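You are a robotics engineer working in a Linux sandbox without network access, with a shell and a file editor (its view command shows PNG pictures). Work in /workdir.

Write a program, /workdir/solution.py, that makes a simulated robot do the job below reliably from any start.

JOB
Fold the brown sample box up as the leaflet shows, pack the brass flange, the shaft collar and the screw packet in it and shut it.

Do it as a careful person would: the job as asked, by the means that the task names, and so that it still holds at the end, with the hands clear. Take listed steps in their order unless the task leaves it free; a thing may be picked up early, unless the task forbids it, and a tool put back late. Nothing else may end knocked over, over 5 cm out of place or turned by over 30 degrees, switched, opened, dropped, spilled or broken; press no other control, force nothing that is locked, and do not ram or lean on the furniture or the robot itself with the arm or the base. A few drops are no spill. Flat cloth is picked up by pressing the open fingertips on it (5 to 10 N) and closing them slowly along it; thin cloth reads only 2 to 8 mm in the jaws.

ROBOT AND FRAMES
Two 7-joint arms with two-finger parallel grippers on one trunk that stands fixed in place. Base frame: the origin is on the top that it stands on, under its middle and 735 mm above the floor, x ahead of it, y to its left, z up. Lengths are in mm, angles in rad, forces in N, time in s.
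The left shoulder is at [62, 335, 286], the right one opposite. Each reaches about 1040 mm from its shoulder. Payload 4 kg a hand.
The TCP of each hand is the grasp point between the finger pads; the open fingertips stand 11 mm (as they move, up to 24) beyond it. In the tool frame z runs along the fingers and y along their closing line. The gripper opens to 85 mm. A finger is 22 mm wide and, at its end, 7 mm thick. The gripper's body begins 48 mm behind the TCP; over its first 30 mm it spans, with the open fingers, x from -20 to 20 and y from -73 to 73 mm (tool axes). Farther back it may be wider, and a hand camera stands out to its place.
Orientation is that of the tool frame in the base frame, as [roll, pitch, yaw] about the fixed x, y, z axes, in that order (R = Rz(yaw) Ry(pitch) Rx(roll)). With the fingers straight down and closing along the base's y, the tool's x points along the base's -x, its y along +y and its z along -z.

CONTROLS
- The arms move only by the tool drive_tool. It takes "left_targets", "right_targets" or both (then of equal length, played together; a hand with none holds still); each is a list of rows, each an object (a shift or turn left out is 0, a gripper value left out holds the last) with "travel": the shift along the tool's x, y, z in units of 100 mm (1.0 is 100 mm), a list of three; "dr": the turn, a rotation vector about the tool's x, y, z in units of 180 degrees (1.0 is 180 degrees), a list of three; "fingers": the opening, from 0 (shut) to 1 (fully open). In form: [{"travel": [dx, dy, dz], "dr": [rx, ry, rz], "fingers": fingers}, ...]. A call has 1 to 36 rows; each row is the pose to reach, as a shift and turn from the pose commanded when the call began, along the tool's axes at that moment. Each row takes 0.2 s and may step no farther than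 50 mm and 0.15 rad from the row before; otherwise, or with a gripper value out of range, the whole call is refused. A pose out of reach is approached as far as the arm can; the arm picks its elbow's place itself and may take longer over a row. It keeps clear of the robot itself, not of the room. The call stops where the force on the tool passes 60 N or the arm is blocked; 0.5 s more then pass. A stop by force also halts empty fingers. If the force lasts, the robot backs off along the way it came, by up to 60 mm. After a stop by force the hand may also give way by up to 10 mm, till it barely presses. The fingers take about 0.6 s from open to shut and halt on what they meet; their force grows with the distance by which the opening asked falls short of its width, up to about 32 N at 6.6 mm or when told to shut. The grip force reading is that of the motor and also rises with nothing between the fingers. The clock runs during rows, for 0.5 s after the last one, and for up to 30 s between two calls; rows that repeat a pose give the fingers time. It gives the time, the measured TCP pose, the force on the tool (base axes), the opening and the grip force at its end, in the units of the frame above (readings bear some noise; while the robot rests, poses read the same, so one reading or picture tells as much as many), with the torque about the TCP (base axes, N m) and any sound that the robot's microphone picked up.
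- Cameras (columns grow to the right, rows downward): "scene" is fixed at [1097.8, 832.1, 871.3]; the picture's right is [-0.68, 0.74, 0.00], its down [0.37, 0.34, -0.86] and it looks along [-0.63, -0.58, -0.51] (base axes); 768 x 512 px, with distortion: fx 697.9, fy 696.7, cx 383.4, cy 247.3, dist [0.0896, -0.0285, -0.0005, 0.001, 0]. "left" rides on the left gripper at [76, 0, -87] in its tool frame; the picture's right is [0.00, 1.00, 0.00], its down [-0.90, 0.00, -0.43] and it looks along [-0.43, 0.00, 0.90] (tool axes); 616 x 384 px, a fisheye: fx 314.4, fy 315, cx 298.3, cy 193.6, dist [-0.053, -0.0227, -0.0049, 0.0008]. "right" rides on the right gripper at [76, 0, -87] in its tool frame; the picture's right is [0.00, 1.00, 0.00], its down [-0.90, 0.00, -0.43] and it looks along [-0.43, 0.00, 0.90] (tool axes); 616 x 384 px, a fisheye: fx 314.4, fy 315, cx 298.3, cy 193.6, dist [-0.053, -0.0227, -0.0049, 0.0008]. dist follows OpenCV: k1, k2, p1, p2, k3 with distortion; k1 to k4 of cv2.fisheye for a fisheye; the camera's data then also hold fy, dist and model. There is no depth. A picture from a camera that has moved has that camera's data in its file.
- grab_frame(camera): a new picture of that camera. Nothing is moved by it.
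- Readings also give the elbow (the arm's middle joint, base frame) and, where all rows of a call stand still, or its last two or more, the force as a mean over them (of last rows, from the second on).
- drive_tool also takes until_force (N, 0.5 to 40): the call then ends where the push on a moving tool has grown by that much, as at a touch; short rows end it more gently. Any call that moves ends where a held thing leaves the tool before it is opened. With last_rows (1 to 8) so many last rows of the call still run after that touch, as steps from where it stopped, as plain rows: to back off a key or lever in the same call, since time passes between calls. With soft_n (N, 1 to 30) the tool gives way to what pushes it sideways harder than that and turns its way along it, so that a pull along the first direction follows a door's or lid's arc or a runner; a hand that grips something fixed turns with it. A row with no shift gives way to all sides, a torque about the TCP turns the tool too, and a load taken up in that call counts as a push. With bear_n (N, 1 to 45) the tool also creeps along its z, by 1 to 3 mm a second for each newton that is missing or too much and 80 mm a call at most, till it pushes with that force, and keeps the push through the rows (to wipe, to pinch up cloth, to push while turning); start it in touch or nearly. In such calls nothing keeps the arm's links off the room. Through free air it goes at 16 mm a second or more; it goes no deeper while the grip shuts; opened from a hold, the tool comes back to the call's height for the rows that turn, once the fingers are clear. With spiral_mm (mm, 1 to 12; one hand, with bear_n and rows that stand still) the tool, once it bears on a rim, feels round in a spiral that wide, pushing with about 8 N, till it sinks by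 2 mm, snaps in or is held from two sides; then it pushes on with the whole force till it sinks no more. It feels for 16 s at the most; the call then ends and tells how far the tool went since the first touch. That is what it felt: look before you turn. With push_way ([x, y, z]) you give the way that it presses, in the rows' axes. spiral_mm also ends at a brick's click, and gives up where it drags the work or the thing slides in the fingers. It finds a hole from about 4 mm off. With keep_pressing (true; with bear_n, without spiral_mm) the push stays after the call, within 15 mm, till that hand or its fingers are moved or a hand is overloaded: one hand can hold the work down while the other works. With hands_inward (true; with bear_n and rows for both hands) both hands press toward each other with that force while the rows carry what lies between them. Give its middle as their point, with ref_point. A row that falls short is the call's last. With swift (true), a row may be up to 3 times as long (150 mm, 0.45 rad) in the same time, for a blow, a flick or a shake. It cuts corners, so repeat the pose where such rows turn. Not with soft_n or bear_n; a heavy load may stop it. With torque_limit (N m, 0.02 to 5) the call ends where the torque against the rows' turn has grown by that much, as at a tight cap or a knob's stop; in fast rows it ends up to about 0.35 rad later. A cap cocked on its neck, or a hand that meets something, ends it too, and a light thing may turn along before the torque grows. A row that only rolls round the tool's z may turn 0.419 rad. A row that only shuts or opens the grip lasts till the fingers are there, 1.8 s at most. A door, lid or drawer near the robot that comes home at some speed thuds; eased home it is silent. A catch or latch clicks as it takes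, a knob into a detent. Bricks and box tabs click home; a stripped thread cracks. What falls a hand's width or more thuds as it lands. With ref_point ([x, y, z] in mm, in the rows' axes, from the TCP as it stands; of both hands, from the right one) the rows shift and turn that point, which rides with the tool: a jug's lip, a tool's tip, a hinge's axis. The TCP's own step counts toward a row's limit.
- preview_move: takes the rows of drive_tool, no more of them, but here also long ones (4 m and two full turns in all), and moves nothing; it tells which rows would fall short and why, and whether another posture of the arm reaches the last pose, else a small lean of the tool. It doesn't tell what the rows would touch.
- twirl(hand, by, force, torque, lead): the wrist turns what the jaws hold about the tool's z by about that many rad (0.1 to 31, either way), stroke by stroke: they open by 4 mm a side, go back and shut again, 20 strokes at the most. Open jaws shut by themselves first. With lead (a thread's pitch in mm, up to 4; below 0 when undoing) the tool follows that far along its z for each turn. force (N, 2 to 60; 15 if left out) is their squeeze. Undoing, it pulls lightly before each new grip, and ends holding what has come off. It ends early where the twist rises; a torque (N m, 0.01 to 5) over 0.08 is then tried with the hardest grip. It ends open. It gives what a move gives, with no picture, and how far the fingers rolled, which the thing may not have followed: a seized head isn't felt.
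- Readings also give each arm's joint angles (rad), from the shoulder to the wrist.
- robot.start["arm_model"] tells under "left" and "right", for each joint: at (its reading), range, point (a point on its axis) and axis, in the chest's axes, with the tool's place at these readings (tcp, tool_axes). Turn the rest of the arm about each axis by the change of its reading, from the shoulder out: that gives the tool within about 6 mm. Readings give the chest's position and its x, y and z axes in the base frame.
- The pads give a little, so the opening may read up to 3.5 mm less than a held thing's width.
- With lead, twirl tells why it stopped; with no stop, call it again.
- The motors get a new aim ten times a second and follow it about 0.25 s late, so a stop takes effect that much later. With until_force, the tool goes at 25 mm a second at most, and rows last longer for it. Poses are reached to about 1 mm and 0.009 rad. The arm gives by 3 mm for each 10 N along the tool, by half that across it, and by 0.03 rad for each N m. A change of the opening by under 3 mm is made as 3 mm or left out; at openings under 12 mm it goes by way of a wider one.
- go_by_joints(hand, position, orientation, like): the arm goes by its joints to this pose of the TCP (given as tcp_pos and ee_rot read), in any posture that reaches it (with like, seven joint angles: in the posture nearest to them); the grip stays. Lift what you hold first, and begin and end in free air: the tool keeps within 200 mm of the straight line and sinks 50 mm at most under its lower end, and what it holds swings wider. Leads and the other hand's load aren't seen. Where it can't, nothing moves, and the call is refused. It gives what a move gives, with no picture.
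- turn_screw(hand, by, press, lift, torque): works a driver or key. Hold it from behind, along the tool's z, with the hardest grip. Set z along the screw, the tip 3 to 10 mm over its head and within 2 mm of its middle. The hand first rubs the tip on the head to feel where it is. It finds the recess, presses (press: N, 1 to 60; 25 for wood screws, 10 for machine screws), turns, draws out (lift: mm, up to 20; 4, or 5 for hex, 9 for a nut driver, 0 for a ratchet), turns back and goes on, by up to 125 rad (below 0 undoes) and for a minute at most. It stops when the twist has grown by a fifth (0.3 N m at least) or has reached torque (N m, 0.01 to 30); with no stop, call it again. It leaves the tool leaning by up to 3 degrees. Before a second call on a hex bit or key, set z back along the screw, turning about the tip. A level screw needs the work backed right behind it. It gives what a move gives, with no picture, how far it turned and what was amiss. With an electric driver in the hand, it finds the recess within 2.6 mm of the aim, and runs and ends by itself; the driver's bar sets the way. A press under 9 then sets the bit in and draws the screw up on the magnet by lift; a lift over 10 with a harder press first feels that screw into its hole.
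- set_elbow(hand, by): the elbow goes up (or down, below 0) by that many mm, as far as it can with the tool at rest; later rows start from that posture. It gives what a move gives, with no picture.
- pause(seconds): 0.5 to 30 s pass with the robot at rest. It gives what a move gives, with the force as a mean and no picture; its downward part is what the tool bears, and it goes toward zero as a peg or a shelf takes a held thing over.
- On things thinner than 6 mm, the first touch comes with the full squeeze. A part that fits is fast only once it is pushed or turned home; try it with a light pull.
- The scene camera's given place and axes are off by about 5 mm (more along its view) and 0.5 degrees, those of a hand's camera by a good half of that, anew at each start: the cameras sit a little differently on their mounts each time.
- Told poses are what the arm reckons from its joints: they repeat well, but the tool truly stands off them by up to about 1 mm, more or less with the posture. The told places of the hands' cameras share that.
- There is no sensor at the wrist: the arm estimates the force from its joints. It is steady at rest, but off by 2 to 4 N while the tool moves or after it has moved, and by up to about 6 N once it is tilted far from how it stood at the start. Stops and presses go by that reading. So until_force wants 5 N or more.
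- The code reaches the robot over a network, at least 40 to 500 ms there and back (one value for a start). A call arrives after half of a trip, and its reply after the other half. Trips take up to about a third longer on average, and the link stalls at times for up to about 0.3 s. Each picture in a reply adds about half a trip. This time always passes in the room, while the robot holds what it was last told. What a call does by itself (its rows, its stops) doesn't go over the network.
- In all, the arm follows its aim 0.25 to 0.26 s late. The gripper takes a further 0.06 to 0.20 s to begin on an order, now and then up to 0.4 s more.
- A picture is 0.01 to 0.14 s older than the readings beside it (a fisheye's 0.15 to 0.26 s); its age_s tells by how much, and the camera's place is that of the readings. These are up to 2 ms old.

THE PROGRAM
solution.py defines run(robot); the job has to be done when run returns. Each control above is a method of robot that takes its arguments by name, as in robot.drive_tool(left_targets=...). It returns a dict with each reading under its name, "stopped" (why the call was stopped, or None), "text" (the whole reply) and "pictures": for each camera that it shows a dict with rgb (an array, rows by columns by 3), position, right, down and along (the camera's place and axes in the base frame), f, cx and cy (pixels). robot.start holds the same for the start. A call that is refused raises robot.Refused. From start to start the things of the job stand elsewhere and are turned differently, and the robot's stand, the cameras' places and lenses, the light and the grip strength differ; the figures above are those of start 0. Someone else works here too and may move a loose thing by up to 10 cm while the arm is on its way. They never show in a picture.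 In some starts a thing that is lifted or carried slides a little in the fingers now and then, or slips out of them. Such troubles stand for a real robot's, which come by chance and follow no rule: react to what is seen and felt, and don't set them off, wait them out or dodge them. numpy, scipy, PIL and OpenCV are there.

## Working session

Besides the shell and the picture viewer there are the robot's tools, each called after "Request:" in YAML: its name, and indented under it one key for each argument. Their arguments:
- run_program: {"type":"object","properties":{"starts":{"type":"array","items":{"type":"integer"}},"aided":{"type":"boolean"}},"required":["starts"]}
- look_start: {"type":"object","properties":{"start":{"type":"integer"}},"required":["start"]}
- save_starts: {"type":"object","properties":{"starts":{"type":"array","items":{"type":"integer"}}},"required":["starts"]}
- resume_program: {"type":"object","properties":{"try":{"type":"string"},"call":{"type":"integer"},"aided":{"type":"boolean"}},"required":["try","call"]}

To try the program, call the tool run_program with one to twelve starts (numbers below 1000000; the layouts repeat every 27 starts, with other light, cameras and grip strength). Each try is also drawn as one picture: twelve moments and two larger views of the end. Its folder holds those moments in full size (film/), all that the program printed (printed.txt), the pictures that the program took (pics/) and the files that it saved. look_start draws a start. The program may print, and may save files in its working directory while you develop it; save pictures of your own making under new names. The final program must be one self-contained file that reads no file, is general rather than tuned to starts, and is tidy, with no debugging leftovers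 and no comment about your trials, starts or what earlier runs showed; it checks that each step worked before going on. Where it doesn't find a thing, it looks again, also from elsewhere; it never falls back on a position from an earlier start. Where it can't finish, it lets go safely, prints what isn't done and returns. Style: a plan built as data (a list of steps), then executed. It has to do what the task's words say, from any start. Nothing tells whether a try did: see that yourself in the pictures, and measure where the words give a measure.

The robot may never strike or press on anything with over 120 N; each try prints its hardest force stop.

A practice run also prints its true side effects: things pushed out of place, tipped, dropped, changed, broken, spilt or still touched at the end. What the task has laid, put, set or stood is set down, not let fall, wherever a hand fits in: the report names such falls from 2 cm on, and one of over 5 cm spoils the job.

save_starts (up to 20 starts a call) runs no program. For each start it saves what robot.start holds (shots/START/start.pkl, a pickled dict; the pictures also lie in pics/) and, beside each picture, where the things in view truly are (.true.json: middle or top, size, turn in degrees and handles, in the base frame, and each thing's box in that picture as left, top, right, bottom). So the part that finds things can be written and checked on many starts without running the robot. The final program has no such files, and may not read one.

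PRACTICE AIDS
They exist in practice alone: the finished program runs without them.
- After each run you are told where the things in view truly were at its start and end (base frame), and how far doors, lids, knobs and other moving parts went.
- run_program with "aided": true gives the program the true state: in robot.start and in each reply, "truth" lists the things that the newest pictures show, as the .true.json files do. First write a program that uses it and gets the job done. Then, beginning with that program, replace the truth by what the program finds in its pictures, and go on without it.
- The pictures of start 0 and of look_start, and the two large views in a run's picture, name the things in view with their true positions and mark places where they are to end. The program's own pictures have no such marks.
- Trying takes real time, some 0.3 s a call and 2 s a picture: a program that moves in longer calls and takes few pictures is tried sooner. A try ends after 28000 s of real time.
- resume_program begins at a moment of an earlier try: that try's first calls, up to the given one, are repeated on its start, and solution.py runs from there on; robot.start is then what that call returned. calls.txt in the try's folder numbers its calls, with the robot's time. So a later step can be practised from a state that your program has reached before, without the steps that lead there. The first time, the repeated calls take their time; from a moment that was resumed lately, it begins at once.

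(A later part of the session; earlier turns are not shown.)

View /workdir/my/m1.png

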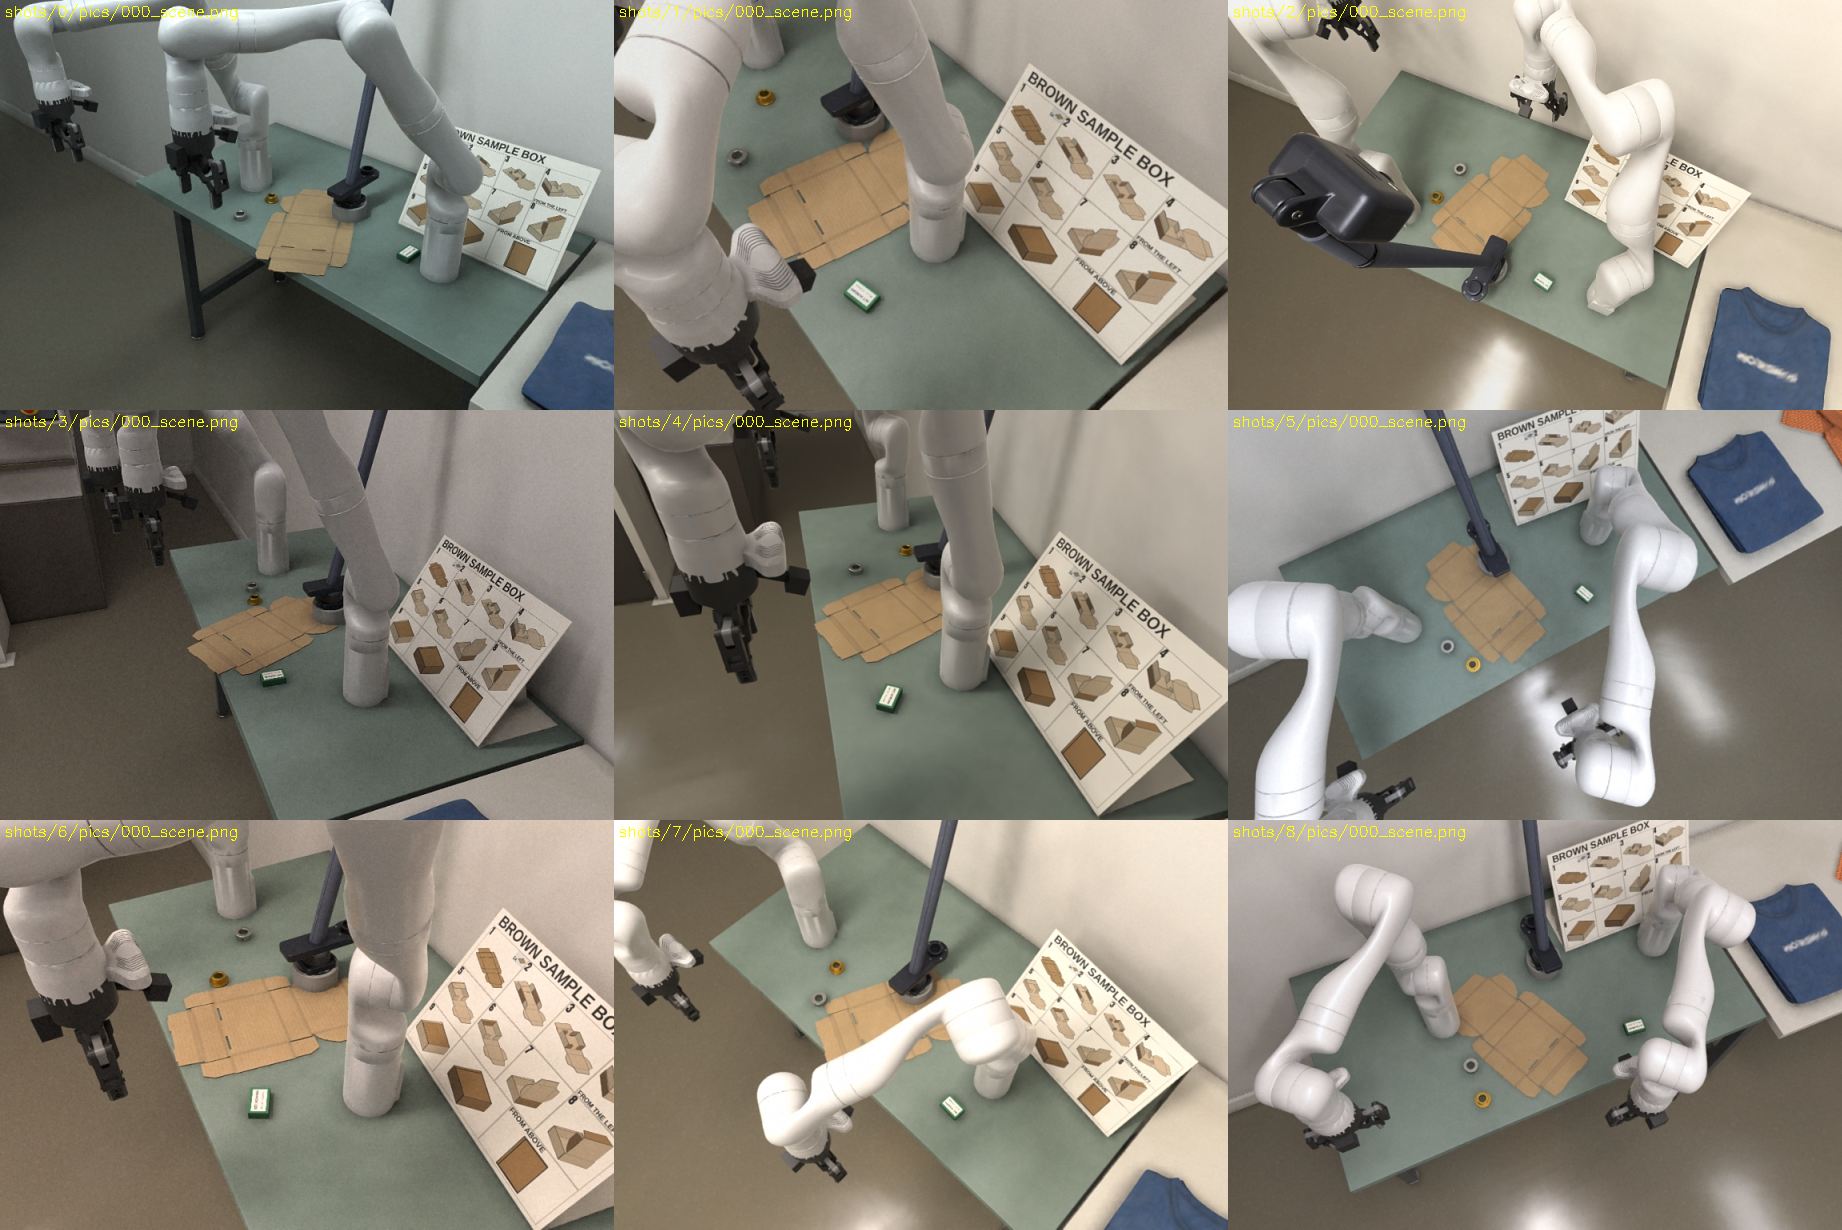

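View /workdir/my/m2.png

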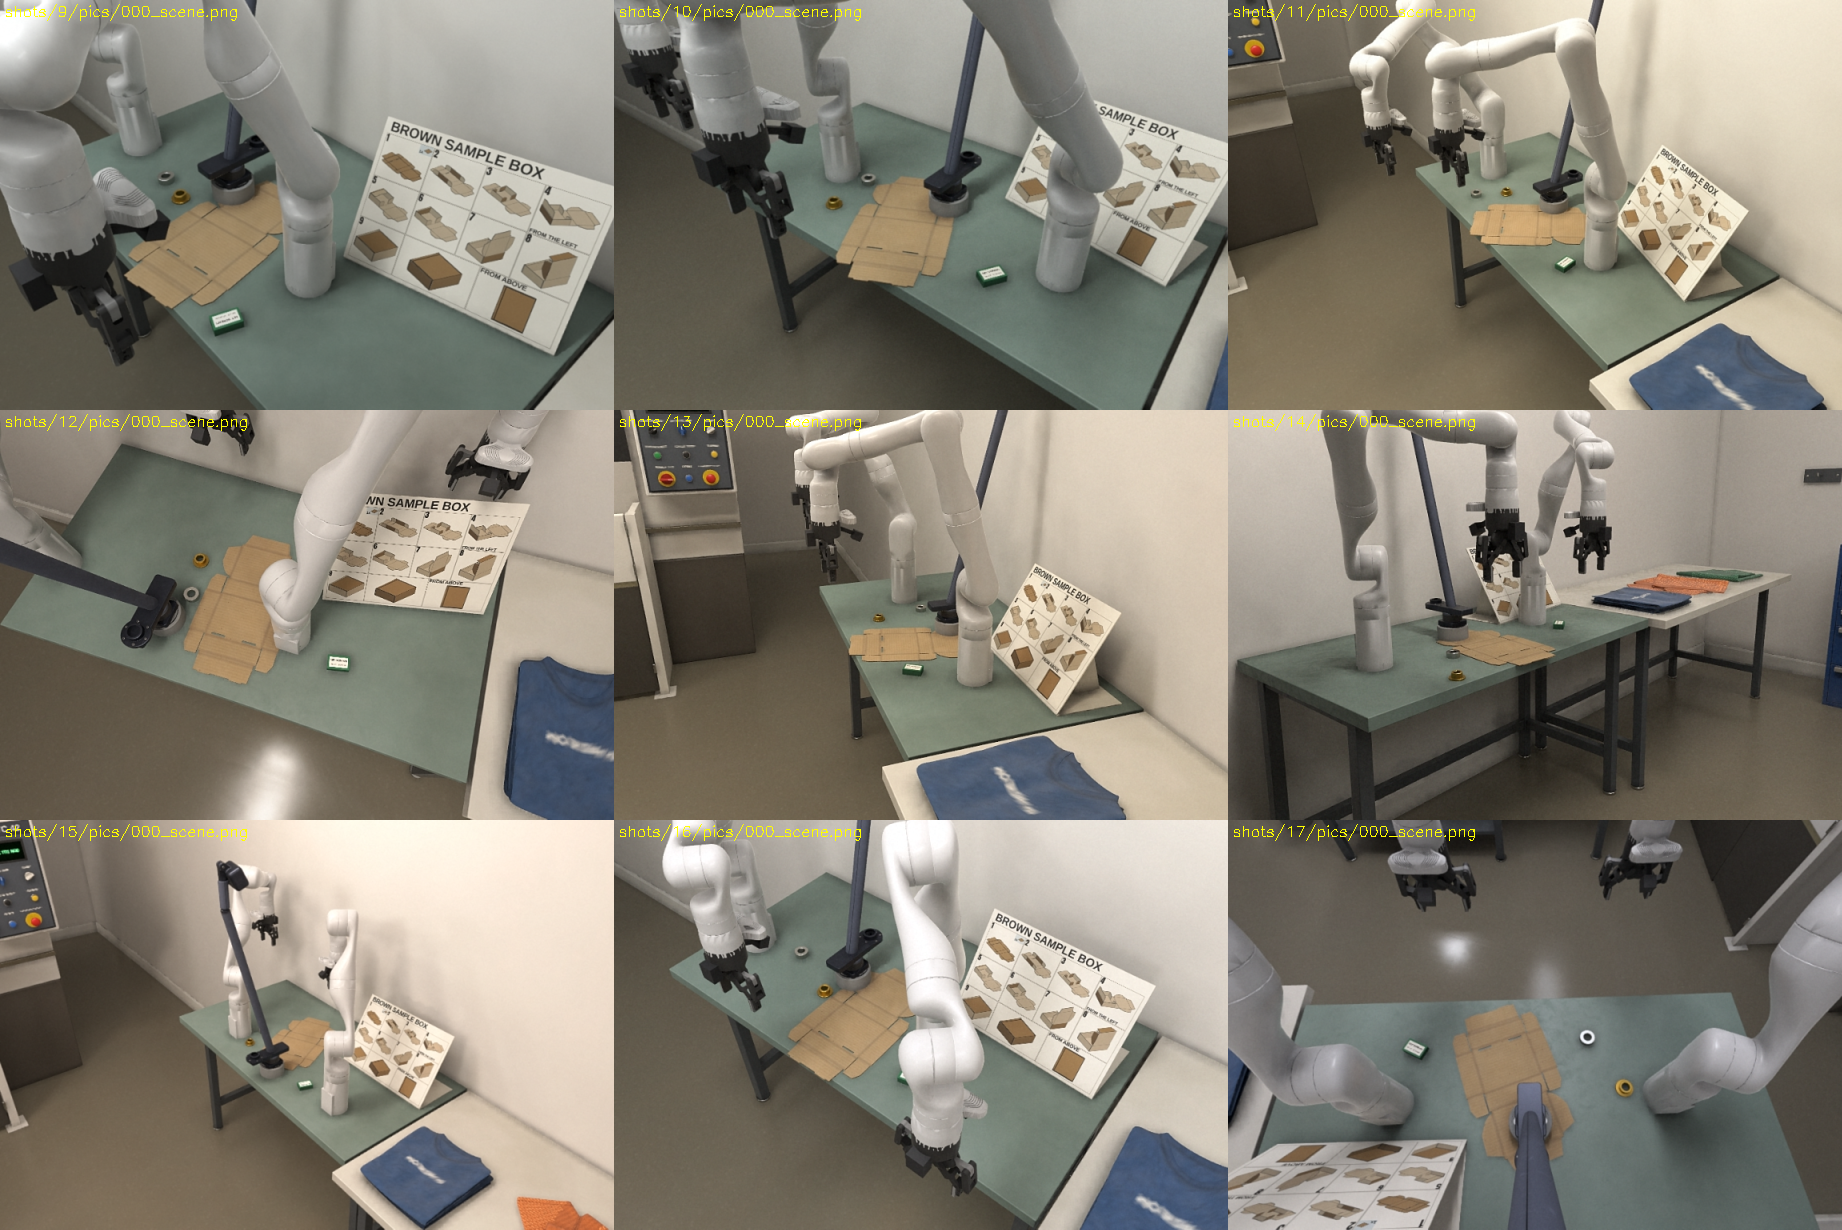

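View /workdir/my/m3.png

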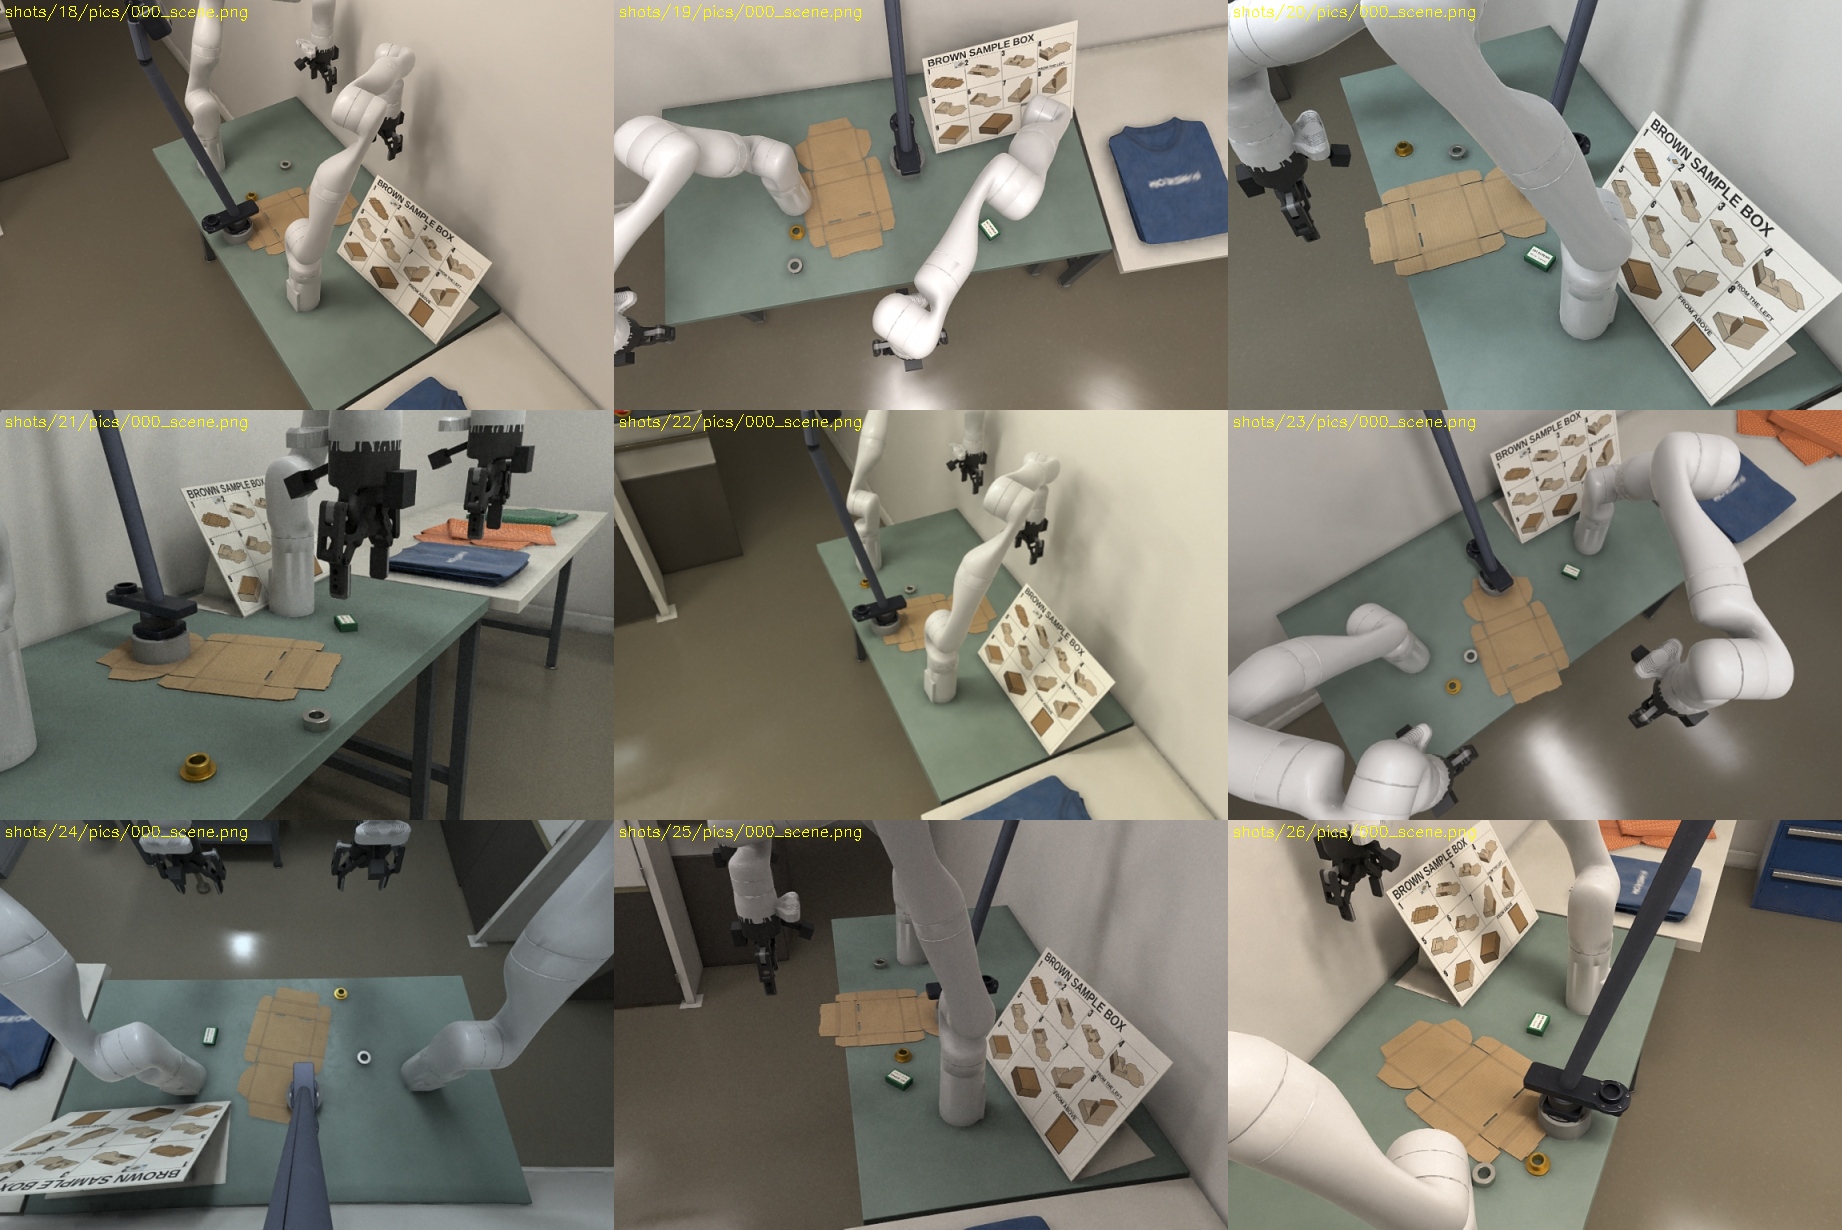

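```bash
cd /workdir; python3 - <<'E'
import cv2, numpy as np
im=cv2.imread('shots/1/pics/000_scene.png')
src=np.float32([[519,79],[800,266],[634,455],[420,262]])
H=cv2.getPerspectiveTransform(src,np.float32([[50,50],[1450,50],[1450,1050],[50,1050]]))
cv2.imwrite('my/leaf1.png',cv2.warpPerspective(im,H,(1500,1100),flags=cv2.INTER_CUBIC))
E
cat shots/26/pics/*.true.json | python3 -c "
import sys,re
print(sys.stdin.read())"; for i in 2 12 18 22; do grep -o '"name": "leaflet"[^}]*}' shots/$i/pics/*.true.json; done
```

```text
{"time_s": 0.0, "things": [{"name": "brown sample box", "centre": [168.0, -1.0, 2.0], "size": [153.0, 123.0, 3.0], "yaw": -108.0, "tilt": 0, "foot_top_z": [0.0, 3.0], "box": [46, -107, 188, 12]}, {"name": "brass flange", "centre": [12.0, 110.0, 9.0], "size": [44.0, 44.0, 18.0], "yaw": 101.0, "tilt": 0, "foot_top_z": [0.0, 18.0]}, {"name": "brown sample box inside", "top": [169.0, -1.0, 3.0], "size": [126.0, 86.0], "yaw": -108.0}, {"name": "shaft collar", "centre": [89.0, 166.0, 9.0], "size": [40.0, 40.0, 17.0], "yaw": 82.0, "tilt": 0, "foot_top_z": [0.0, 17.0]}, {"name": "screw packet", "centre": [134.0, -212.0, 9.0], "size": [55.0, 36.0, 18.0], "yaw": 90.0, "tilt": 0, "foot_top_z": [0.0, 18.0], "box": [47, -36, 60, -21]}, {"name": "brown sample box lid flap", "centre": [393.0, -75.0, 2.0], "handles": [[404.0, -79.0, 2.0]], "moves": "turns", "axis": [-0.31, -0.95, 0.0], "pivot": [376.0, -70.0, 2.0], "now": 0.0, "shut_open": [90.0, 0.0], "box": [36, 37, 110, 110]}, {"name": "brown sample box lid", "centre": [323.0, -52.0, 2.0], "moves": "turns", "axis": [-0.31, -0.95, 0.0], "pivot": [269.0, -34.0, 2.0], "now": -0.0, "shut_open": [90.0, 0.0], "box": [30, -40, 142, 96]}, {"name": "brown sample box right lid wing", "centre": [297.0, -137.0, 2.0], "handles":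 [[303.0, -152.0, 2.0]], "moves": "turns", "axis": [-0.95, 0.31, 0.0], "pivot": [300.0, -120.0, 2.0], "now": 0.0, "shut_open": [90.0, 0.0], "box": [29, -6, 72, 67]}, {"name": "brown sample box left lid wing", "centre": [353.0, 31.0, 2.0], "handles": [[367.0, 40.0, 2.0]], "moves": "turns", "axis": [0.95, -0.31, 0.0], "pivot": [345.0, 16.0, 2.0], "now": 0.0, "shut_open": [90.0, 0.0], "box": [105, -12, 149, 65]}, {"name": "brown sample box back wall", "centre": [248.0, -27.0, 2.0], "moves": "turns", "axis": [-0.31, -0.95, 0.0], "pivot": [226.0, -20.0, 2.0], "now": -0.0, "shut_open": [90.0, 0.0], "box": [44, -67, 159, 32]}, {"name": "brown sample box right back ear", "centre": [216.0, -121.0, 2.0], "handles": [[235.0, -123.0, 2.0]], "moves": "turns", "axis": [-0.31, -0.95, 0.0], "pivot": [192.0, -114.0, 2.0], "now": 0.0, "shut_open": [90.0, 0.0], "box": [40, -40, 86, 15]}, {"name": "leaflet", "centre": [403.0, -424.0, 133.0], "size": [420.0, 193.0, 265.0], "yaw": -94.0, "tilt": 0, "foot_top_z": [0.0, 265.0], "box": [-17, 31, 58, 169]}, {"name": "brown sample box left back ear", "centre": [278.0, 67.0, 2.0], "handles": [[293.0, 52.0, 2.0]], "moves": "turns", "axis": [-0.31, -0.95, 0.0], "pivot": [254.0, 76.0, 2.0], "now": 0.0, "shut_open": [90.0, 0.0], "box": [127, -48, 172, 1]}, {"name": "brown sample box left side", "centre": [199.0, 93.0, 2.0], "moves": "turns", "axis": [0.95, -0.31, 0.0], "pivot": [192.0, 72.0, 2.0], "now": -0.0, "shut_open": [90.0, 0.0], "box": [137, -106, 211, -29]}, {"name": "brown sample box right side", "centre": [137.0, -95.0, 2.0], "moves": "turns", "axis": [-0.95, 0.31, 0.0], "pivot": [144.0, -74.0, 2.0], "now": -0.0, "shut_open": [90.0, 0.0], "box": [46, -76, 111, -7]}]}{"time_s": 0.0, "things": [{"name": "brown sample box", "centre": [168.0, -1.0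, 2.0], "size": [153.0, 123.0, 3.0], "yaw": -108.0, "tilt": 0, "foot_top_z": [0.0, 3.0], "box": [311, -109, 473, 1]}, {"name": "brass flange", "centre": [12.0, 110.0, 9.0], "size": [44.0, 44.0, 18.0], "yaw": 101.0, "tilt": 0, "foot_top_z": [0.0, 18.0]}, {"name": "brown sample box inside", "top": [169.0, -1.0, 3.0], "size": [126.0, 86.0], "yaw": -108.0}, {"name": "shaft collar", "centre": [89.0, 166.0, 9.0], "size": [40.0, 40.0, 17.0], "yaw": 82.0, "tilt": 0, "foot_top_z": [0.0, 17.0], "box": [451, -87, 500, -49]}, {"name": "screw packet", "centre": [134.0, -212.0, 9.0], "size": [55.0, 36.0, 18.0], "yaw": 90.0, "tilt": 0, "foot_top_z": [0.0, 18.0], "box": [196, -99, 252, -71]}, {"name": "brown sample box lid flap", "centre": [393.0, -75.0, 2.0], "handles": [[404.0, -79.0, 2.0]], "moves": "turns", "axis": [-0.31, -0.95, 0.0], "pivot": [376.0, -70.0, 2.0], "now": 0.0, "shut_open": [90.0, 0.0], "box": [281, 49, 384, 107]}, {"name": "brown sample box lid", "centre": [323.0, -52.0, 2.0], "moves": "turns", "axis": [-0.31, -0.95, 0.0], "pivot": [269.0, -34.0, 2.0], "now": -0.0, "shut_open": [90.0, 0.0], "box": [278, -30, 426, 90]}, {"name": "brown sample box right lid wing", "centre": [297.0, -137.0, 2.0], "handles": [[303.0, -152.0, 2.0]], "moves": "turns", "axis": [-0.95, 0.31, 0.0], "pivot": [300.0, -120.0, 2.0], "now": 0.0, "shut_open": [90.0, 0.0], "box": [255, -26, 307, 42]}, {"name": "brown sample box left lid wing", "centre": [353.0, 31.0, 2.0], "handles": [[367.0, 40.0, 2.0]], "moves": "turns", "axis": [0.95, -0.31, 0.0], "pivot": [345.0, 16.0, 2.0], "now": 0.0, "shut_open": [90.0, 0.0], "box": [380, 10, 433, 86]}, {"name": "brown sample box back wall", "centre": [248.0, -27.0, 2.0], "moves": "turns", "axis": [-0.31, -0.95, 0.0], "pivot": [226.0, -20.0, 2.0], "now": -0.0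, "shut_open": [90.0, 0.0], "box": [304, -56, 433, 16]}, {"name": "brown sample box right back ear", "centre": [216.0, -121.0, 2.0], "handles": [[235.0, -123.0, 2.0]], "moves": "turns", "axis": [-0.31, -0.95, 0.0], "pivot": [192.0, -114.0, 2.0], "now": 0.0, "shut_open": [90.0, 0.0], "box": [274, -65, 315, -29]}, {"name": "leaflet", "centre": [403.0, -424.0, 133.0], "size": [420.0, 193.0, 265.0], "yaw": -94.0, "tilt": 0, "foot_top_z": [0.0, 265.0], "box": [-16, 2, 232, 270]}, {"name": "brown sample box left back ear", "centre": [278.0, 67.0, 2.0], "handles": [[293.0, 52.0, 2.0]], "moves": "turns", "axis": [-0.31, -0.95, 0.0], "pivot": [254.0, 76.0, 2.0], "now": 0.0, "shut_open": [90.0, 0.0], "box": [409, -18, 461, 32]}, {"name": "brown sample box left side", "centre": [199.0, 93.0, 2.0], "moves": "turns", "axis": [0.95, -0.31, 0.0], "pivot": [192.0, 72.0, 2.0], "now": -0.0, "shut_open": [90.0, 0.0], "box": [401, -77, 497, 16]}, {"name": "brown sample box right side", "centre": [137.0, -95.0, 2.0], "moves": "turns", "axis": [-0.95, 0.31, 0.0], "pivot": [144.0, -74.0, 2.0], "now": -0.0, "shut_open": [90.0, 0.0], "box": [283, -113, 355, -54]}]}{"time_s": 0.0, "things": [{"name": "brown sample box", "centre": [168.0, -1.0, 2.0], "size": [153.0, 123.0, 3.0], "yaw": -108.0, "tilt": 0, "foot_top_z": [0.0, 3.0], "box": [258, 293, 373, 394]}, {"name": "brass flange", "centre": [12.0, 110.0, 9.0], "size": [44.0, 44.0, 18.0], "yaw": 101.0, "tilt": 0, "foot_top_z": [0.0, 18.0], "box": [372, 415, 403, 446]}, {"name": "brown sample box inside", "top": [169.0, -1.0, 3.0], "size": [126.0, 86.0], "yaw": -108.0}, {"name": "shaft collar", "centre": [89.0, 166.0, 9.0], "size": [40.0, 40.0, 17.0], "yaw": 82.0, "tilt": 0, "foot_top_z": [0.0, 17.0], "box": [305, 427, 335, 460]}, {"name": "screw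 packet", "centre": [134.0, -212.0, 9.0], "size": [55.0, 36.0, 18.0], "yaw": 90.0, "tilt": 0, "foot_top_z": [0.0, 18.0], "box": [373, 240, 402, 271]}, {"name": "brown sample box lid flap", "centre": [393.0, -75.0, 2.0], "handles": [[404.0, -79.0, 2.0]], "moves": "turns", "axis": [-0.31, -0.95, 0.0], "pivot": [376.0, -70.0, 2.0], "now": 0.0, "shut_open": [90.0, 0.0], "box": [190, 251, 258, 299]}, {"name": "brown sample box lid", "centre": [323.0, -52.0, 2.0], "moves": "turns", "axis": [-0.31, -0.95, 0.0], "pivot": [269.0, -34.0, 2.0], "now": -0.0, "shut_open": [90.0, 0.0], "box": [195, 254, 304, 335]}, {"name": "brown sample box right lid wing", "centre": [297.0, -137.0, 2.0], "handles": [[303.0, -152.0, 2.0]], "moves": "turns", "axis": [-0.95, 0.31, 0.0], "pivot": [300.0, -120.0, 2.0], "now": 0.0, "shut_open": [90.0, 0.0], "box": [263, 248, 306, 281]}, {"name": "brown sample box left lid wing", "centre": [353.0, 31.0, 2.0], "handles": [[367.0, 40.0, 2.0]], "moves": "turns", "axis": [0.95, -0.31, 0.0], "pivot": [345.0, 16.0, 2.0], "now": 0.0, "shut_open": [90.0, 0.0], "box": [185, 303, 238, 337]}, {"name": "brown sample box back wall", "centre": [248.0, -27.0, 2.0], "moves": "turns", "axis": [-0.31, -0.95, 0.0], "pivot": [226.0, -20.0, 2.0], "now": -0.0, "shut_open": [90.0, 0.0], "box": [239, 281, 326, 351]}, {"name": "brown sample box right back ear", "centre": [216.0, -121.0, 2.0], "handles": [[235.0, -123.0, 2.0]], "moves": "turns", "axis": [-0.31, -0.95, 0.0], "pivot": [192.0, -114.0, 2.0], "now": 0.0, "shut_open": [90.0, 0.0], "box": [307, 270, 344, 294]}, {"name": "leaflet", "centre": [403.0, -424.0, 133.0], "size": [420.0, 193.0, 265.0], "yaw": -94.0, "tilt": 0, "foot_top_z": [0.0, 265.0], "box": [195, -6, 389, 235]}, {"name": "brown sample box left back ear", "centre":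 [278.0, 67.0, 2.0], "handles": [[293.0, 52.0, 2.0]], "moves": "turns", "axis": [-0.31, -0.95, 0.0], "pivot": [254.0, 76.0, 2.0], "now": 0.0, "shut_open": [90.0, 0.0], "box": [221, 336, 258, 369]}, {"name": "brown sample box left side", "centre": [199.0, 93.0, 2.0], "moves": "turns", "axis": [0.95, -0.31, 0.0], "pivot": [192.0, 72.0, 2.0], "now": -0.0, "shut_open": [90.0, 0.0], "box": [237, 351, 314, 409]}, {"name": "brown sample box right side", "centre": [137.0, -95.0, 2.0], "moves": "turns", "axis": [-0.95, 0.31, 0.0], "pivot": [144.0, -74.0, 2.0], "now": -0.0, "shut_open": [90.0, 0.0], "box": [327, 279, 381, 322]}]}
shots/2/pics/000_left.true.json:"name": "leaflet", "centre": [364.0, -336.0, 133.0], "size": [420.0, 193.0, 265.0], "yaw": -98.0, "tilt": 0, "foot_top_z": [0.0, 265.0], "box": [-18, 100, 28, 196]}
shots/2/pics/000_right.true.json:"name": "leaflet", "centre": [364.0, -336.0, 133.0], "size": [420.0, 193.0, 265.0], "yaw": -98.0, "tilt": 0, "foot_top_z": [0.0, 265.0], "box": [-13, 17, 206, 312]}
shots/2/pics/000_scene.true.json:"name": "leaflet", "centre": [364.0, -336.0, 133.0], "size": [420.0, 193.0, 265.0], "yaw": -98.0, "tilt": 0, "foot_top_z": [0.0, 265.0], "box": [420, 167, 655, 336]}
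shots/12/pics/000_left.true.json:"name": "leaflet", "centre": [319.0, -558.0, 133.0], "size": [420.0, 193.0, 265.0], "yaw": -78.0, "tilt": 0, "foot_top_z": [0.0, 265.0], "box": [-18, -10, 135, 195]}
shots/12/pics/000_right.true.json:"name": "leaflet", "centre": [319.0, -558.0, 133.0], "size": [420.0, 193.0, 265.0], "yaw": -78.0, "tilt": 0, "foot_top_z": [0.0, 265.0], "box": [79, -25, 613, 255]}
shots/12/pics/000_scene.true.json:"name": "leaflet", "centre": [319.0, -558.0, 133.0], "size": [420.0, 193.0, 265.0], "yaw": -78.0, "tilt": 0, "foot_top_z": [0.0, 265.0], "box": [403, 101, 663, 256]}
shots/18/pics/000_left.true.json:"name": "leaflet", "centre": [361.0, -432.0, 133.0], "size": [420.0, 193.0, 265.0], "yaw": -82.0, "tilt": 0, "foot_top_z": [0.0, 265.0], "box": [-17, 11, 107, 172]}
shots/18/pics/000_right.true.json:"name": "leaflet", "centre": [361.0, -432.0, 133.0], "size": [420.0, 193.0, 265.0], "yaw": -82.0, "tilt": 0, "foot_top_z": [0.0, 265.0], "box": [-18, -27, 274, 214]}
shots/18/pics/000_scene.true.json:"name": "leaflet", "centre": [361.0, -432.0, 133.0], "size": [420.0, 193.0, 265.0], "yaw": -82.0, "tilt": 0, "foot_top_z": [0.0, 265.0], "box": [421, 218, 617, 431]}
shots/22/pics/000_left.true.json:"name": "leaflet", "centre": [338.0, -448.0, 133.0], "size": [420.0, 193.0, 265.0], "yaw": -89.0, "tilt": 0, "foot_top_z": [0.0, 265.0], "box": [-15, 14, 53, 147]}
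shots/22/pics/000_right.true.json:"name": "leaflet", "centre": [338.0, -448.0, 133.0], "size": [420.0, 193.0, 265.0], "yaw": -89.0, "tilt": 0, "foot_top_z": [0.0, 265.0], "box": [-16, -36, 234, 162]}
shots/22/pics/000_scene.true.json:"name": "leaflet", "centre": [338.0, -448.0, 133.0], "size": [420.0, 193.0, 265.0], "yaw": -89.0, "tilt": 0, "foot_top_z": [0.0, 265.0], "box": [454, 216, 629, 433]}
```

View /workdir/my/leaf1.png

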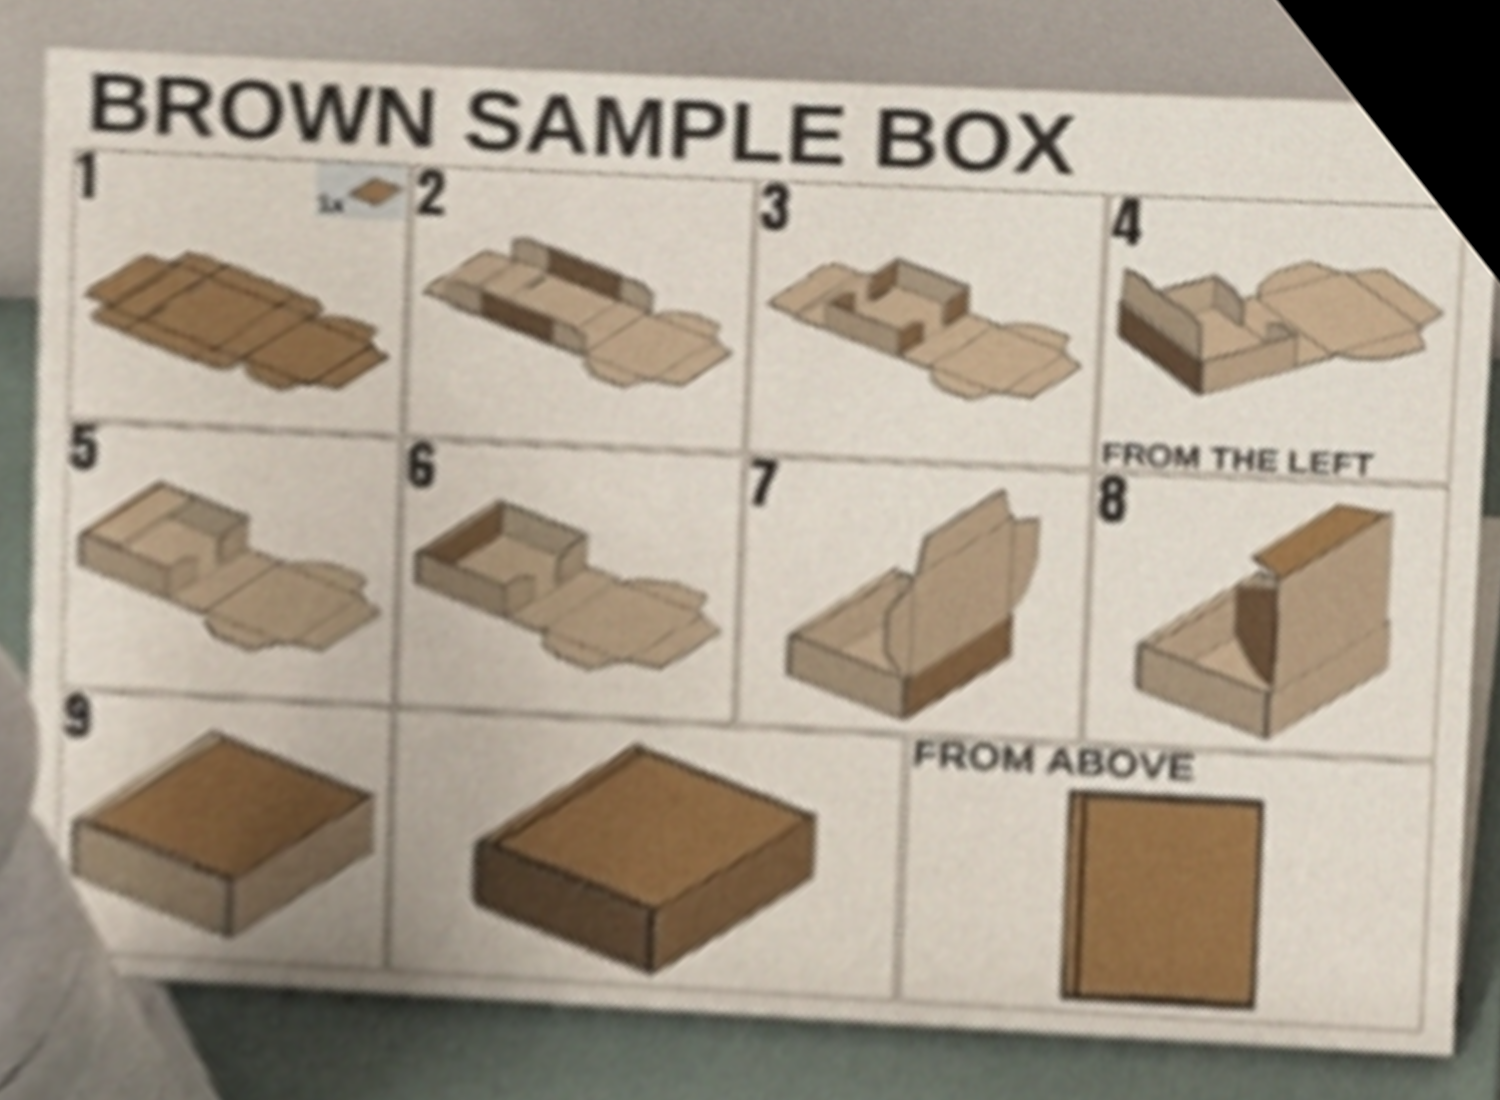

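```bash
cd /workdir; cat > my/lib0.py <<'E'
import time, pickle
import numpy as np, cv2
from scipy.spatial.transform import Rotation as Rot, Slerp
np.set_printoptions(precision=1, suppress=True, linewidth=160)
def unit(v):
    v=np.asarray(v,float); return v/np.linalg.norm(v)
def frame(z,x):
    z=unit(z); x=np.asarray(x,float); x=unit(x-z*(x@z)); return np.column_stack([x,np.cross(z,x),z])
def rz(d): return Rot.from_euler('z',d,degrees=True).as_matrix()
def rax(a,d): return Rot.from_rotvec(unit(a)*np.radians(d)).as_matrix()
DOWN=frame([0,0,-1],[-1,0,0])
class Bot:
    def __init__(s,robot):
        s.r=robot; s.last=robot.start; s.cmd={}; s.grip={}; s.truth={}
        for h in('left','right'):
            s.cmd[h]=s.meas(h); s.grip[h]=s.last[h+'_opening']/85.
        s.note(robot.start); s.n=0
    def note(s,rep):
        if 'left_tcp_pos' in rep: s.last=rep
        tr=rep.get('truth')
        if tr:
            if isinstance(tr,dict): tr=tr.get('things',[])
            for t in tr: s.truth[t['name'].replace('brown sample ','')]=t
    def meas(s,h):
        return np.array(s.last[h+'_tcp_pos'],float), Rot.from_euler('xyz',s.last[h+'_ee_rot']).as_matrix()
    def force(s,h): return np.array(s.last[h+'_wrist_force'])
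    def dense(s,h,way,step,ang):
        p,R=s.cmd[h]; g=s.grip[h]; out=[]
        for w in way:
            q=p if w[0] is None else np.asarray(w[0],float); Q=R if len(w)<2 or w[1] is None else w[1]; f=g if len(w)<3 or w[2] is None else w[2]
            rv=Rot.from_matrix(R.T@Q).as_rotvec()
            n=max(1,int(np.ceil(max(np.linalg.norm(q-p)/step,np.linalg.norm(rv)/ang)-1e-6)))
            for i in range(1,n+1):
                out.append((p+(q-p)*i/n,R@Rot.from_rotvec(rv*i/n).as_matrix(),f))
            p,R,g=q,Q,f
        return out
    def rows(s,h,pts):
        p,R=s.cmd[h]
        return [dict(travel=(R.T@(q-p)/100).tolist(),dr=(Rot.from_matrix(R.T@Q).as_rotvec()/np.pi).tolist(),fingers=float(np.clip(f,0,1))) for q,Q,f in pts]
    def move(s,left=None,right=None,step=40,ang=0.14,v=True,**kw):
        P={h:s.dense(h,w,step,ang) for h,w in(('left',left),('right',right)) if w}
        n=max(len(x) for x in P.values())
        for h in P: P[h]+= [P[h][-1]]*(n-len(P[h]))
        for i in range(0,n,36):
            t0=time.time()
            rep=s.r.drive_tool(**{h+'_targets':s.rows(h,P[h][i:i+36]) for h in P},**kw); s.note(rep); s.n+=1
            for h in P:
                q,Q,f=P[h][i:i+36][-1]; s.cmd[h]=(q,Q); s.grip[h]=f
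                m,M=s.meas(h)
                if v: print(f'#{s.n} t={rep["t"]} {h} want',q,'err',m-q,'rot %.1f'%np.degrees(Rot.from_matrix(Q.T@M).magnitude()),'F',s.force(h),'open',rep[h+'_opening'],'stop',rep['stopped'],s.extra(rep))
                if rep['stopped'] or kw.get('bear_n') or kw.get('soft_n') or np.linalg.norm(m-q)>12: s.cmd[h]=(m,M)
            if rep['stopped']: break
        return rep
    def extra(s,rep):
        return [l for l in rep['text'].split('\n') if not l.startswith(('t:','left_','right_','chest','pictures'))]
    def preview(s,h,way):
        p,R=s.cmd[h]
        return s.r.preview_move(**{h+'_targets':s.rows(h,[(np.array(w[0],float),w[1],s.grip[h]) for w in way])})
    def joints(s,h,p,R,like=None):
        kw={} if like is None else dict(like=[float(a) for a in like])
        rep=s.r.go_by_joints(hand=h,position=[float(a) for a in p],orientation=Rot.from_matrix(R).as_euler('xyz').tolist(),**kw); s.note(rep); s.n+=1
        s.cmd[h]=s.meas(h); print(f'#{s.n} joints',h,s.cmd[h][0],rep[h+'_joint angles'],rep['stopped'],s.extra(rep)); return rep
    def shot(s,cam,name=None):
        rep=s.r.grab_frame(camera=cam); s.note(rep); s.n+=1
        pic=rep['pictures'][cam]
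        if name: pickle.dump((dict(pic),rep.get('truth'),{k:v for k,v in s.last.items() if k not in('pictures','truth')}),open(name+'.pkl','wb'))
        return pic
    def angles(s):
        return {k[4:]:t['now'] for k,t in s.truth.items() if 'now' in t}
    def box(s):
        t=s.truth['box']; return np.array([t['centre'][0],t['centre'][1],0.]), rz(t['yaw'])
E
cat > my/e1.py <<'E'
def run(robot):
    b=Bot(robot)
    print(type(robot.start.get('truth')), str(robot.start.get('truth'))[:300])
    c,B=b.box()
    t0=time.time()
    rep=b.move(left=[((250,100,250),DOWN)])
    print('wall',time.time()-t0); print(rep['text']); print(rep.keys(), rep['pictures'].keys())
    rep=b.preview('left',[((100,0,20),DOWN)]); print(rep['text'])
    rep=b.preview('left',[((200,200,20),DOWN)]); print(rep['text'])
    for i,(p,R) in enumerate([((300,50,200),DOWN),((c[0]+60,c[1],120),DOWN),((c[0]+60,c[1],120),rz(90)@DOWN)]):
        b.move(left=[(p,R)])
        t0=time.time()
        b.shot('left',f'v{i}'); print('shot',time.time()-t0, b.last['left_joint angles'])
    b.shot('scene')
    print(b.last['text'])
    print(b.angles())
E
cat my/lib0.py my/e1.py > solution.py
```

```text
(no output)
```

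Request:
run_program:
  starts: [20]
  aided: true

```text
start 20: the program ran to its end; ended at 12 s after 10 calls; force stops 0; side effects: none; picture: runs/004_start20/film.png
truly, at the start (base frame, mm): brown sample box middle [234.0, -3.0, 2.0], turned 85.0 degrees; brass flange middle [256.0, -243.0, 9.0], turned 132.0 degrees; brown sample box inside top [232.0, -3.0, 3.0], turned 85.0 degrees; shaft collar middle [142.0, -176.0, 9.0], turned -160.0 degrees; screw packet middle [85.0, 182.0, 9.0], turned 123.0 degrees; brown sample box right front ear middle [329.0, 87.0, 2.0], turned to -0.0 degrees (shut 90.0, open 0.0); brown sample box inner wall middle [369.0, -16.0, 2.0], turned to -0.0 degrees (shut 90.0, open 0.0); brown sample box wall top middle [344.0, -13.0, 2.0], turned to -0.0 degrees (shut 90.0, open 0.0); brown sample box front wall middle [318.0, -11.0, 2.0], turned to -0.0 degrees (shut 90.0, open 0.0); brown sample box right side middle [243.0, 95.0, 2.0], turned to -0.0 degrees (shut 90.0, open 0.0); brown sample box left front ear middle [311.0, -110.0, 2.0], turned to -0.0 degrees (shut 90.0, open 0.0); brown sample box right back ear middle [160.0, 103.0, 2.0], turned to 0.0 degrees (shut 90.0, open 0.0); brown sample box left side middle [225.0, -102.0, 2.0], turned to -0.0 degrees (shut 90.0, open 0.0); brown sample box back wall middle [150.0, 4.0, 2.0], turned to -0.0 degrees (shut 90.0, open 0.0); brown sample box left back ear middle [142.0, -94.0, 2.0], turned to 0.0 degrees (shut 90.0, open 0.0); brown sample box right lid wing middle [77.0, 100.0, 2.0], turned to 0.0 degrees (shut 90.0, open 0.0)
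truly, at the end (base frame, mm): brown sample box middle [234.0, -3.0, 2.0], turned 85.0 degrees; brass flange middle [256.0, -243.0, 9.0], turned 132.0 degrees; brown sample box inside top [232.0, -3.0, 3.0], turned 85.0 degrees; shaft collar middle [142.0, -176.0, 9.0], turned -160.0 degrees; screw packet middle [85.0, 182.0, 9.0], turned 123.0 degrees; brown sample box front wall middle [318.0, -11.0, 2.0], turned to -0.0 degrees (shut 90.0, open 0.0); brown sample box wall top middle [344.0, -13.0, 2.0], turned to -0.0 degrees (shut 90.0, open 0.0); brown sample box inner wall middle [369.0, -16.0, 2.0], turned to -0.0 degrees (shut 90.0, open 0.0); brown sample box right front ear middle [329.0, 87.0, 2.0], turned to -0.0 degrees (shut 90.0, open 0.0); brown sample box left front ear middle [311.0, -110.0, 2.0], turned to -0.0 degrees (shut 90.0, open 0.0); brown sample box right side middle [243.0, 95.0, 2.0], turned to -0.0 degrees (shut 90.0, open 0.0); brown sample box left side middle [225.0, -102.0, 2.0], turned to -0.0 degrees (shut 90.0, open 0.0); brown sample box back wall middle [150.0, 4.0, 2.0], turned to -0.0 degrees (shut 90.0, open 0.0); brown sample box right back ear middle [160.0, 103.0, 2.0], turned to 0.0 degrees (shut 90.0, open 0.0); brown sample box left back ear middle [142.0, -94.0, 2.0], turned to 0.0 degrees (shut 90.0, open 0.0); brown sample box lid middle [71.0, 11.0, 2.0], turned to -0.0 degrees (shut 90.0, open 0.0)
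truly, parts that move: brown sample box right front ear turns from 90 (shut) to 0 (open) degrees: -0 at the start, -0 to -0 on the way, -0 at the end; brown sample box inner wall turns from 90 (shut) to 0 (open) degrees: -0 at the start, -0 to -0 on the way, -0 at the end; brown sample box wall top turns from 90 (shut) to 0 (open) degrees: -0 at the start, -0 to -0 on the way, -0 at the end; brown sample box front wall turns from 90 (shut) to 0 (open) degrees: -0 at the start, -0 to -0 on the way, -0 at the end; brown sample box right side turns from 90 (shut) to 0 (open) degrees: -0 at the start, -0 to -0 on the way, -0 at the end; brown sample box left front ear turns from 90 (shut) to 0 (open) degrees: -0 at the start, -0 to -0 on the way, -0 at the end; brown sample box right back ear turns from 90 (shut) to 0 (open) degrees: 0 at the start, 0 to 0 on the way, 0 at the end; brown sample box left side turns from 90 (shut) to 0 (open) degrees: -0 at the start, -0 to -0 on the way, -0 at the end
'left_elbow', 'right_tcp_pos', 'right_ee_rot', 'right_wrist_force', 'right_ft_torque', 'right_opening', 'right_gripper_force', 'right_joint angles', 'right_elbow', "left joints allow a turn about the tool's z of", 'chest position', 'chest axes', 'truth', 'pictures']) dict_keys([])
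left hand would fall short: row 1 (row 1: the arm would meet the robot's body; short by 14.0 mm and 0.0 rad; no clear posture reaches the last pose from here; it does with the tool turned by [-0.192, 0.192, 0.0] rad about the base axes)
left hand would fall short: row 1 (row 1: joint 4 at its end (1 is at the shoulder); short by 63.0 mm and 0.0 rad; no clear posture reaches the last pose from here; it does with the tool turned by [0.0, 0.262, 0.0] rad about the base axes)
#2 t=4.7 left want [300.  50. 200.] err [-0.1 -0.6 -0.6] rot 0.2 F [ 0.1  1.  -0.1] open 85.1 stop None ["left joints allow a turn about the tool's z of: [2.094, -6.283]"]
shot 1.0433754920959473 [0.436, 0.325, -0.543, 1.901, 0.201, 0.972, 2.072]
#4 t=6.9 left want [294.  -3. 120.] err [ 0.1 -0.4 -0.2] rot 0.2 F [1.3 1.4 0.8] open 85.1 stop None ["left joints allow a turn about the tool's z of: [1.92, -6.283]"]
shot 0.9102828502655029 [0.618, 0.536, -0.48, 1.897, 0.337, 0.792, 1.864]
#6 t=10.9 left want [294.  -3. 120.] err [ 0.  -0.2 -0.3] rot 0.2 F [1.1 1.2 0.3] open 85.1 stop None ["left joints allow a turn about the tool's z of: [3.491, -4.712]"]
shot 1.228287935256958 [0.915, 0.482, -0.054, 1.911, 0.035, 0.752, 0.583]
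t: 10.9
left_tcp_pos: [294.0, -3.2, 119.7]
left_ee_rot: [3.14, 0.002, -1.573]
left_wrist_force: [1.1, 1.2, 0.3]
left_ft_torque: [-0.37, -0.11, 0.08]
left_opening: 85.1
left_gripper_force: 0.1
left_joint angles: [0.915, 0.482, -0.054, 1.911, 0.035, 0.752, 0.583]
left_elbow: [183.0, 179.2, 659.1]
right_tcp_pos: [416.3, -349.9, 266.0]
right_ee_rot: [3.141, 0.002, -3.14]
right_wrist_force: [-0.9, -0.4, -0.6]
right_ft_torque: [0.06, -0.11, -0.04]
right_opening: 85.1
right_gripper_force: 0.1
right_joint angles: [1.019, 0.45, 1.525, 1.848, -0.468, 1.299, -2.506]
right_elbow: [168.9, -174.7, 662.0]
left joints allow a turn about the tool's z of: [3.491, -4.712]
chest position: [0.1, -0.0, 285.9]
chest axes: [[1.0, 0.0, 0.0], [0.0, 1.0, 0.0], [0.0, 0.0, 1.0]]
{'right front ear': -0.0, 'inner wall': -0.0, 'wall top': -0.0, 'front wall': -0.0, 'right side': -0.0, 'left front ear': -0.0, 'right back ear': 0.0, 'left side': -0.0, 'back wall': -0.0, 'left back ear': 0.0, 'right lid wing': 0.0, 'lid': -0.0}
```

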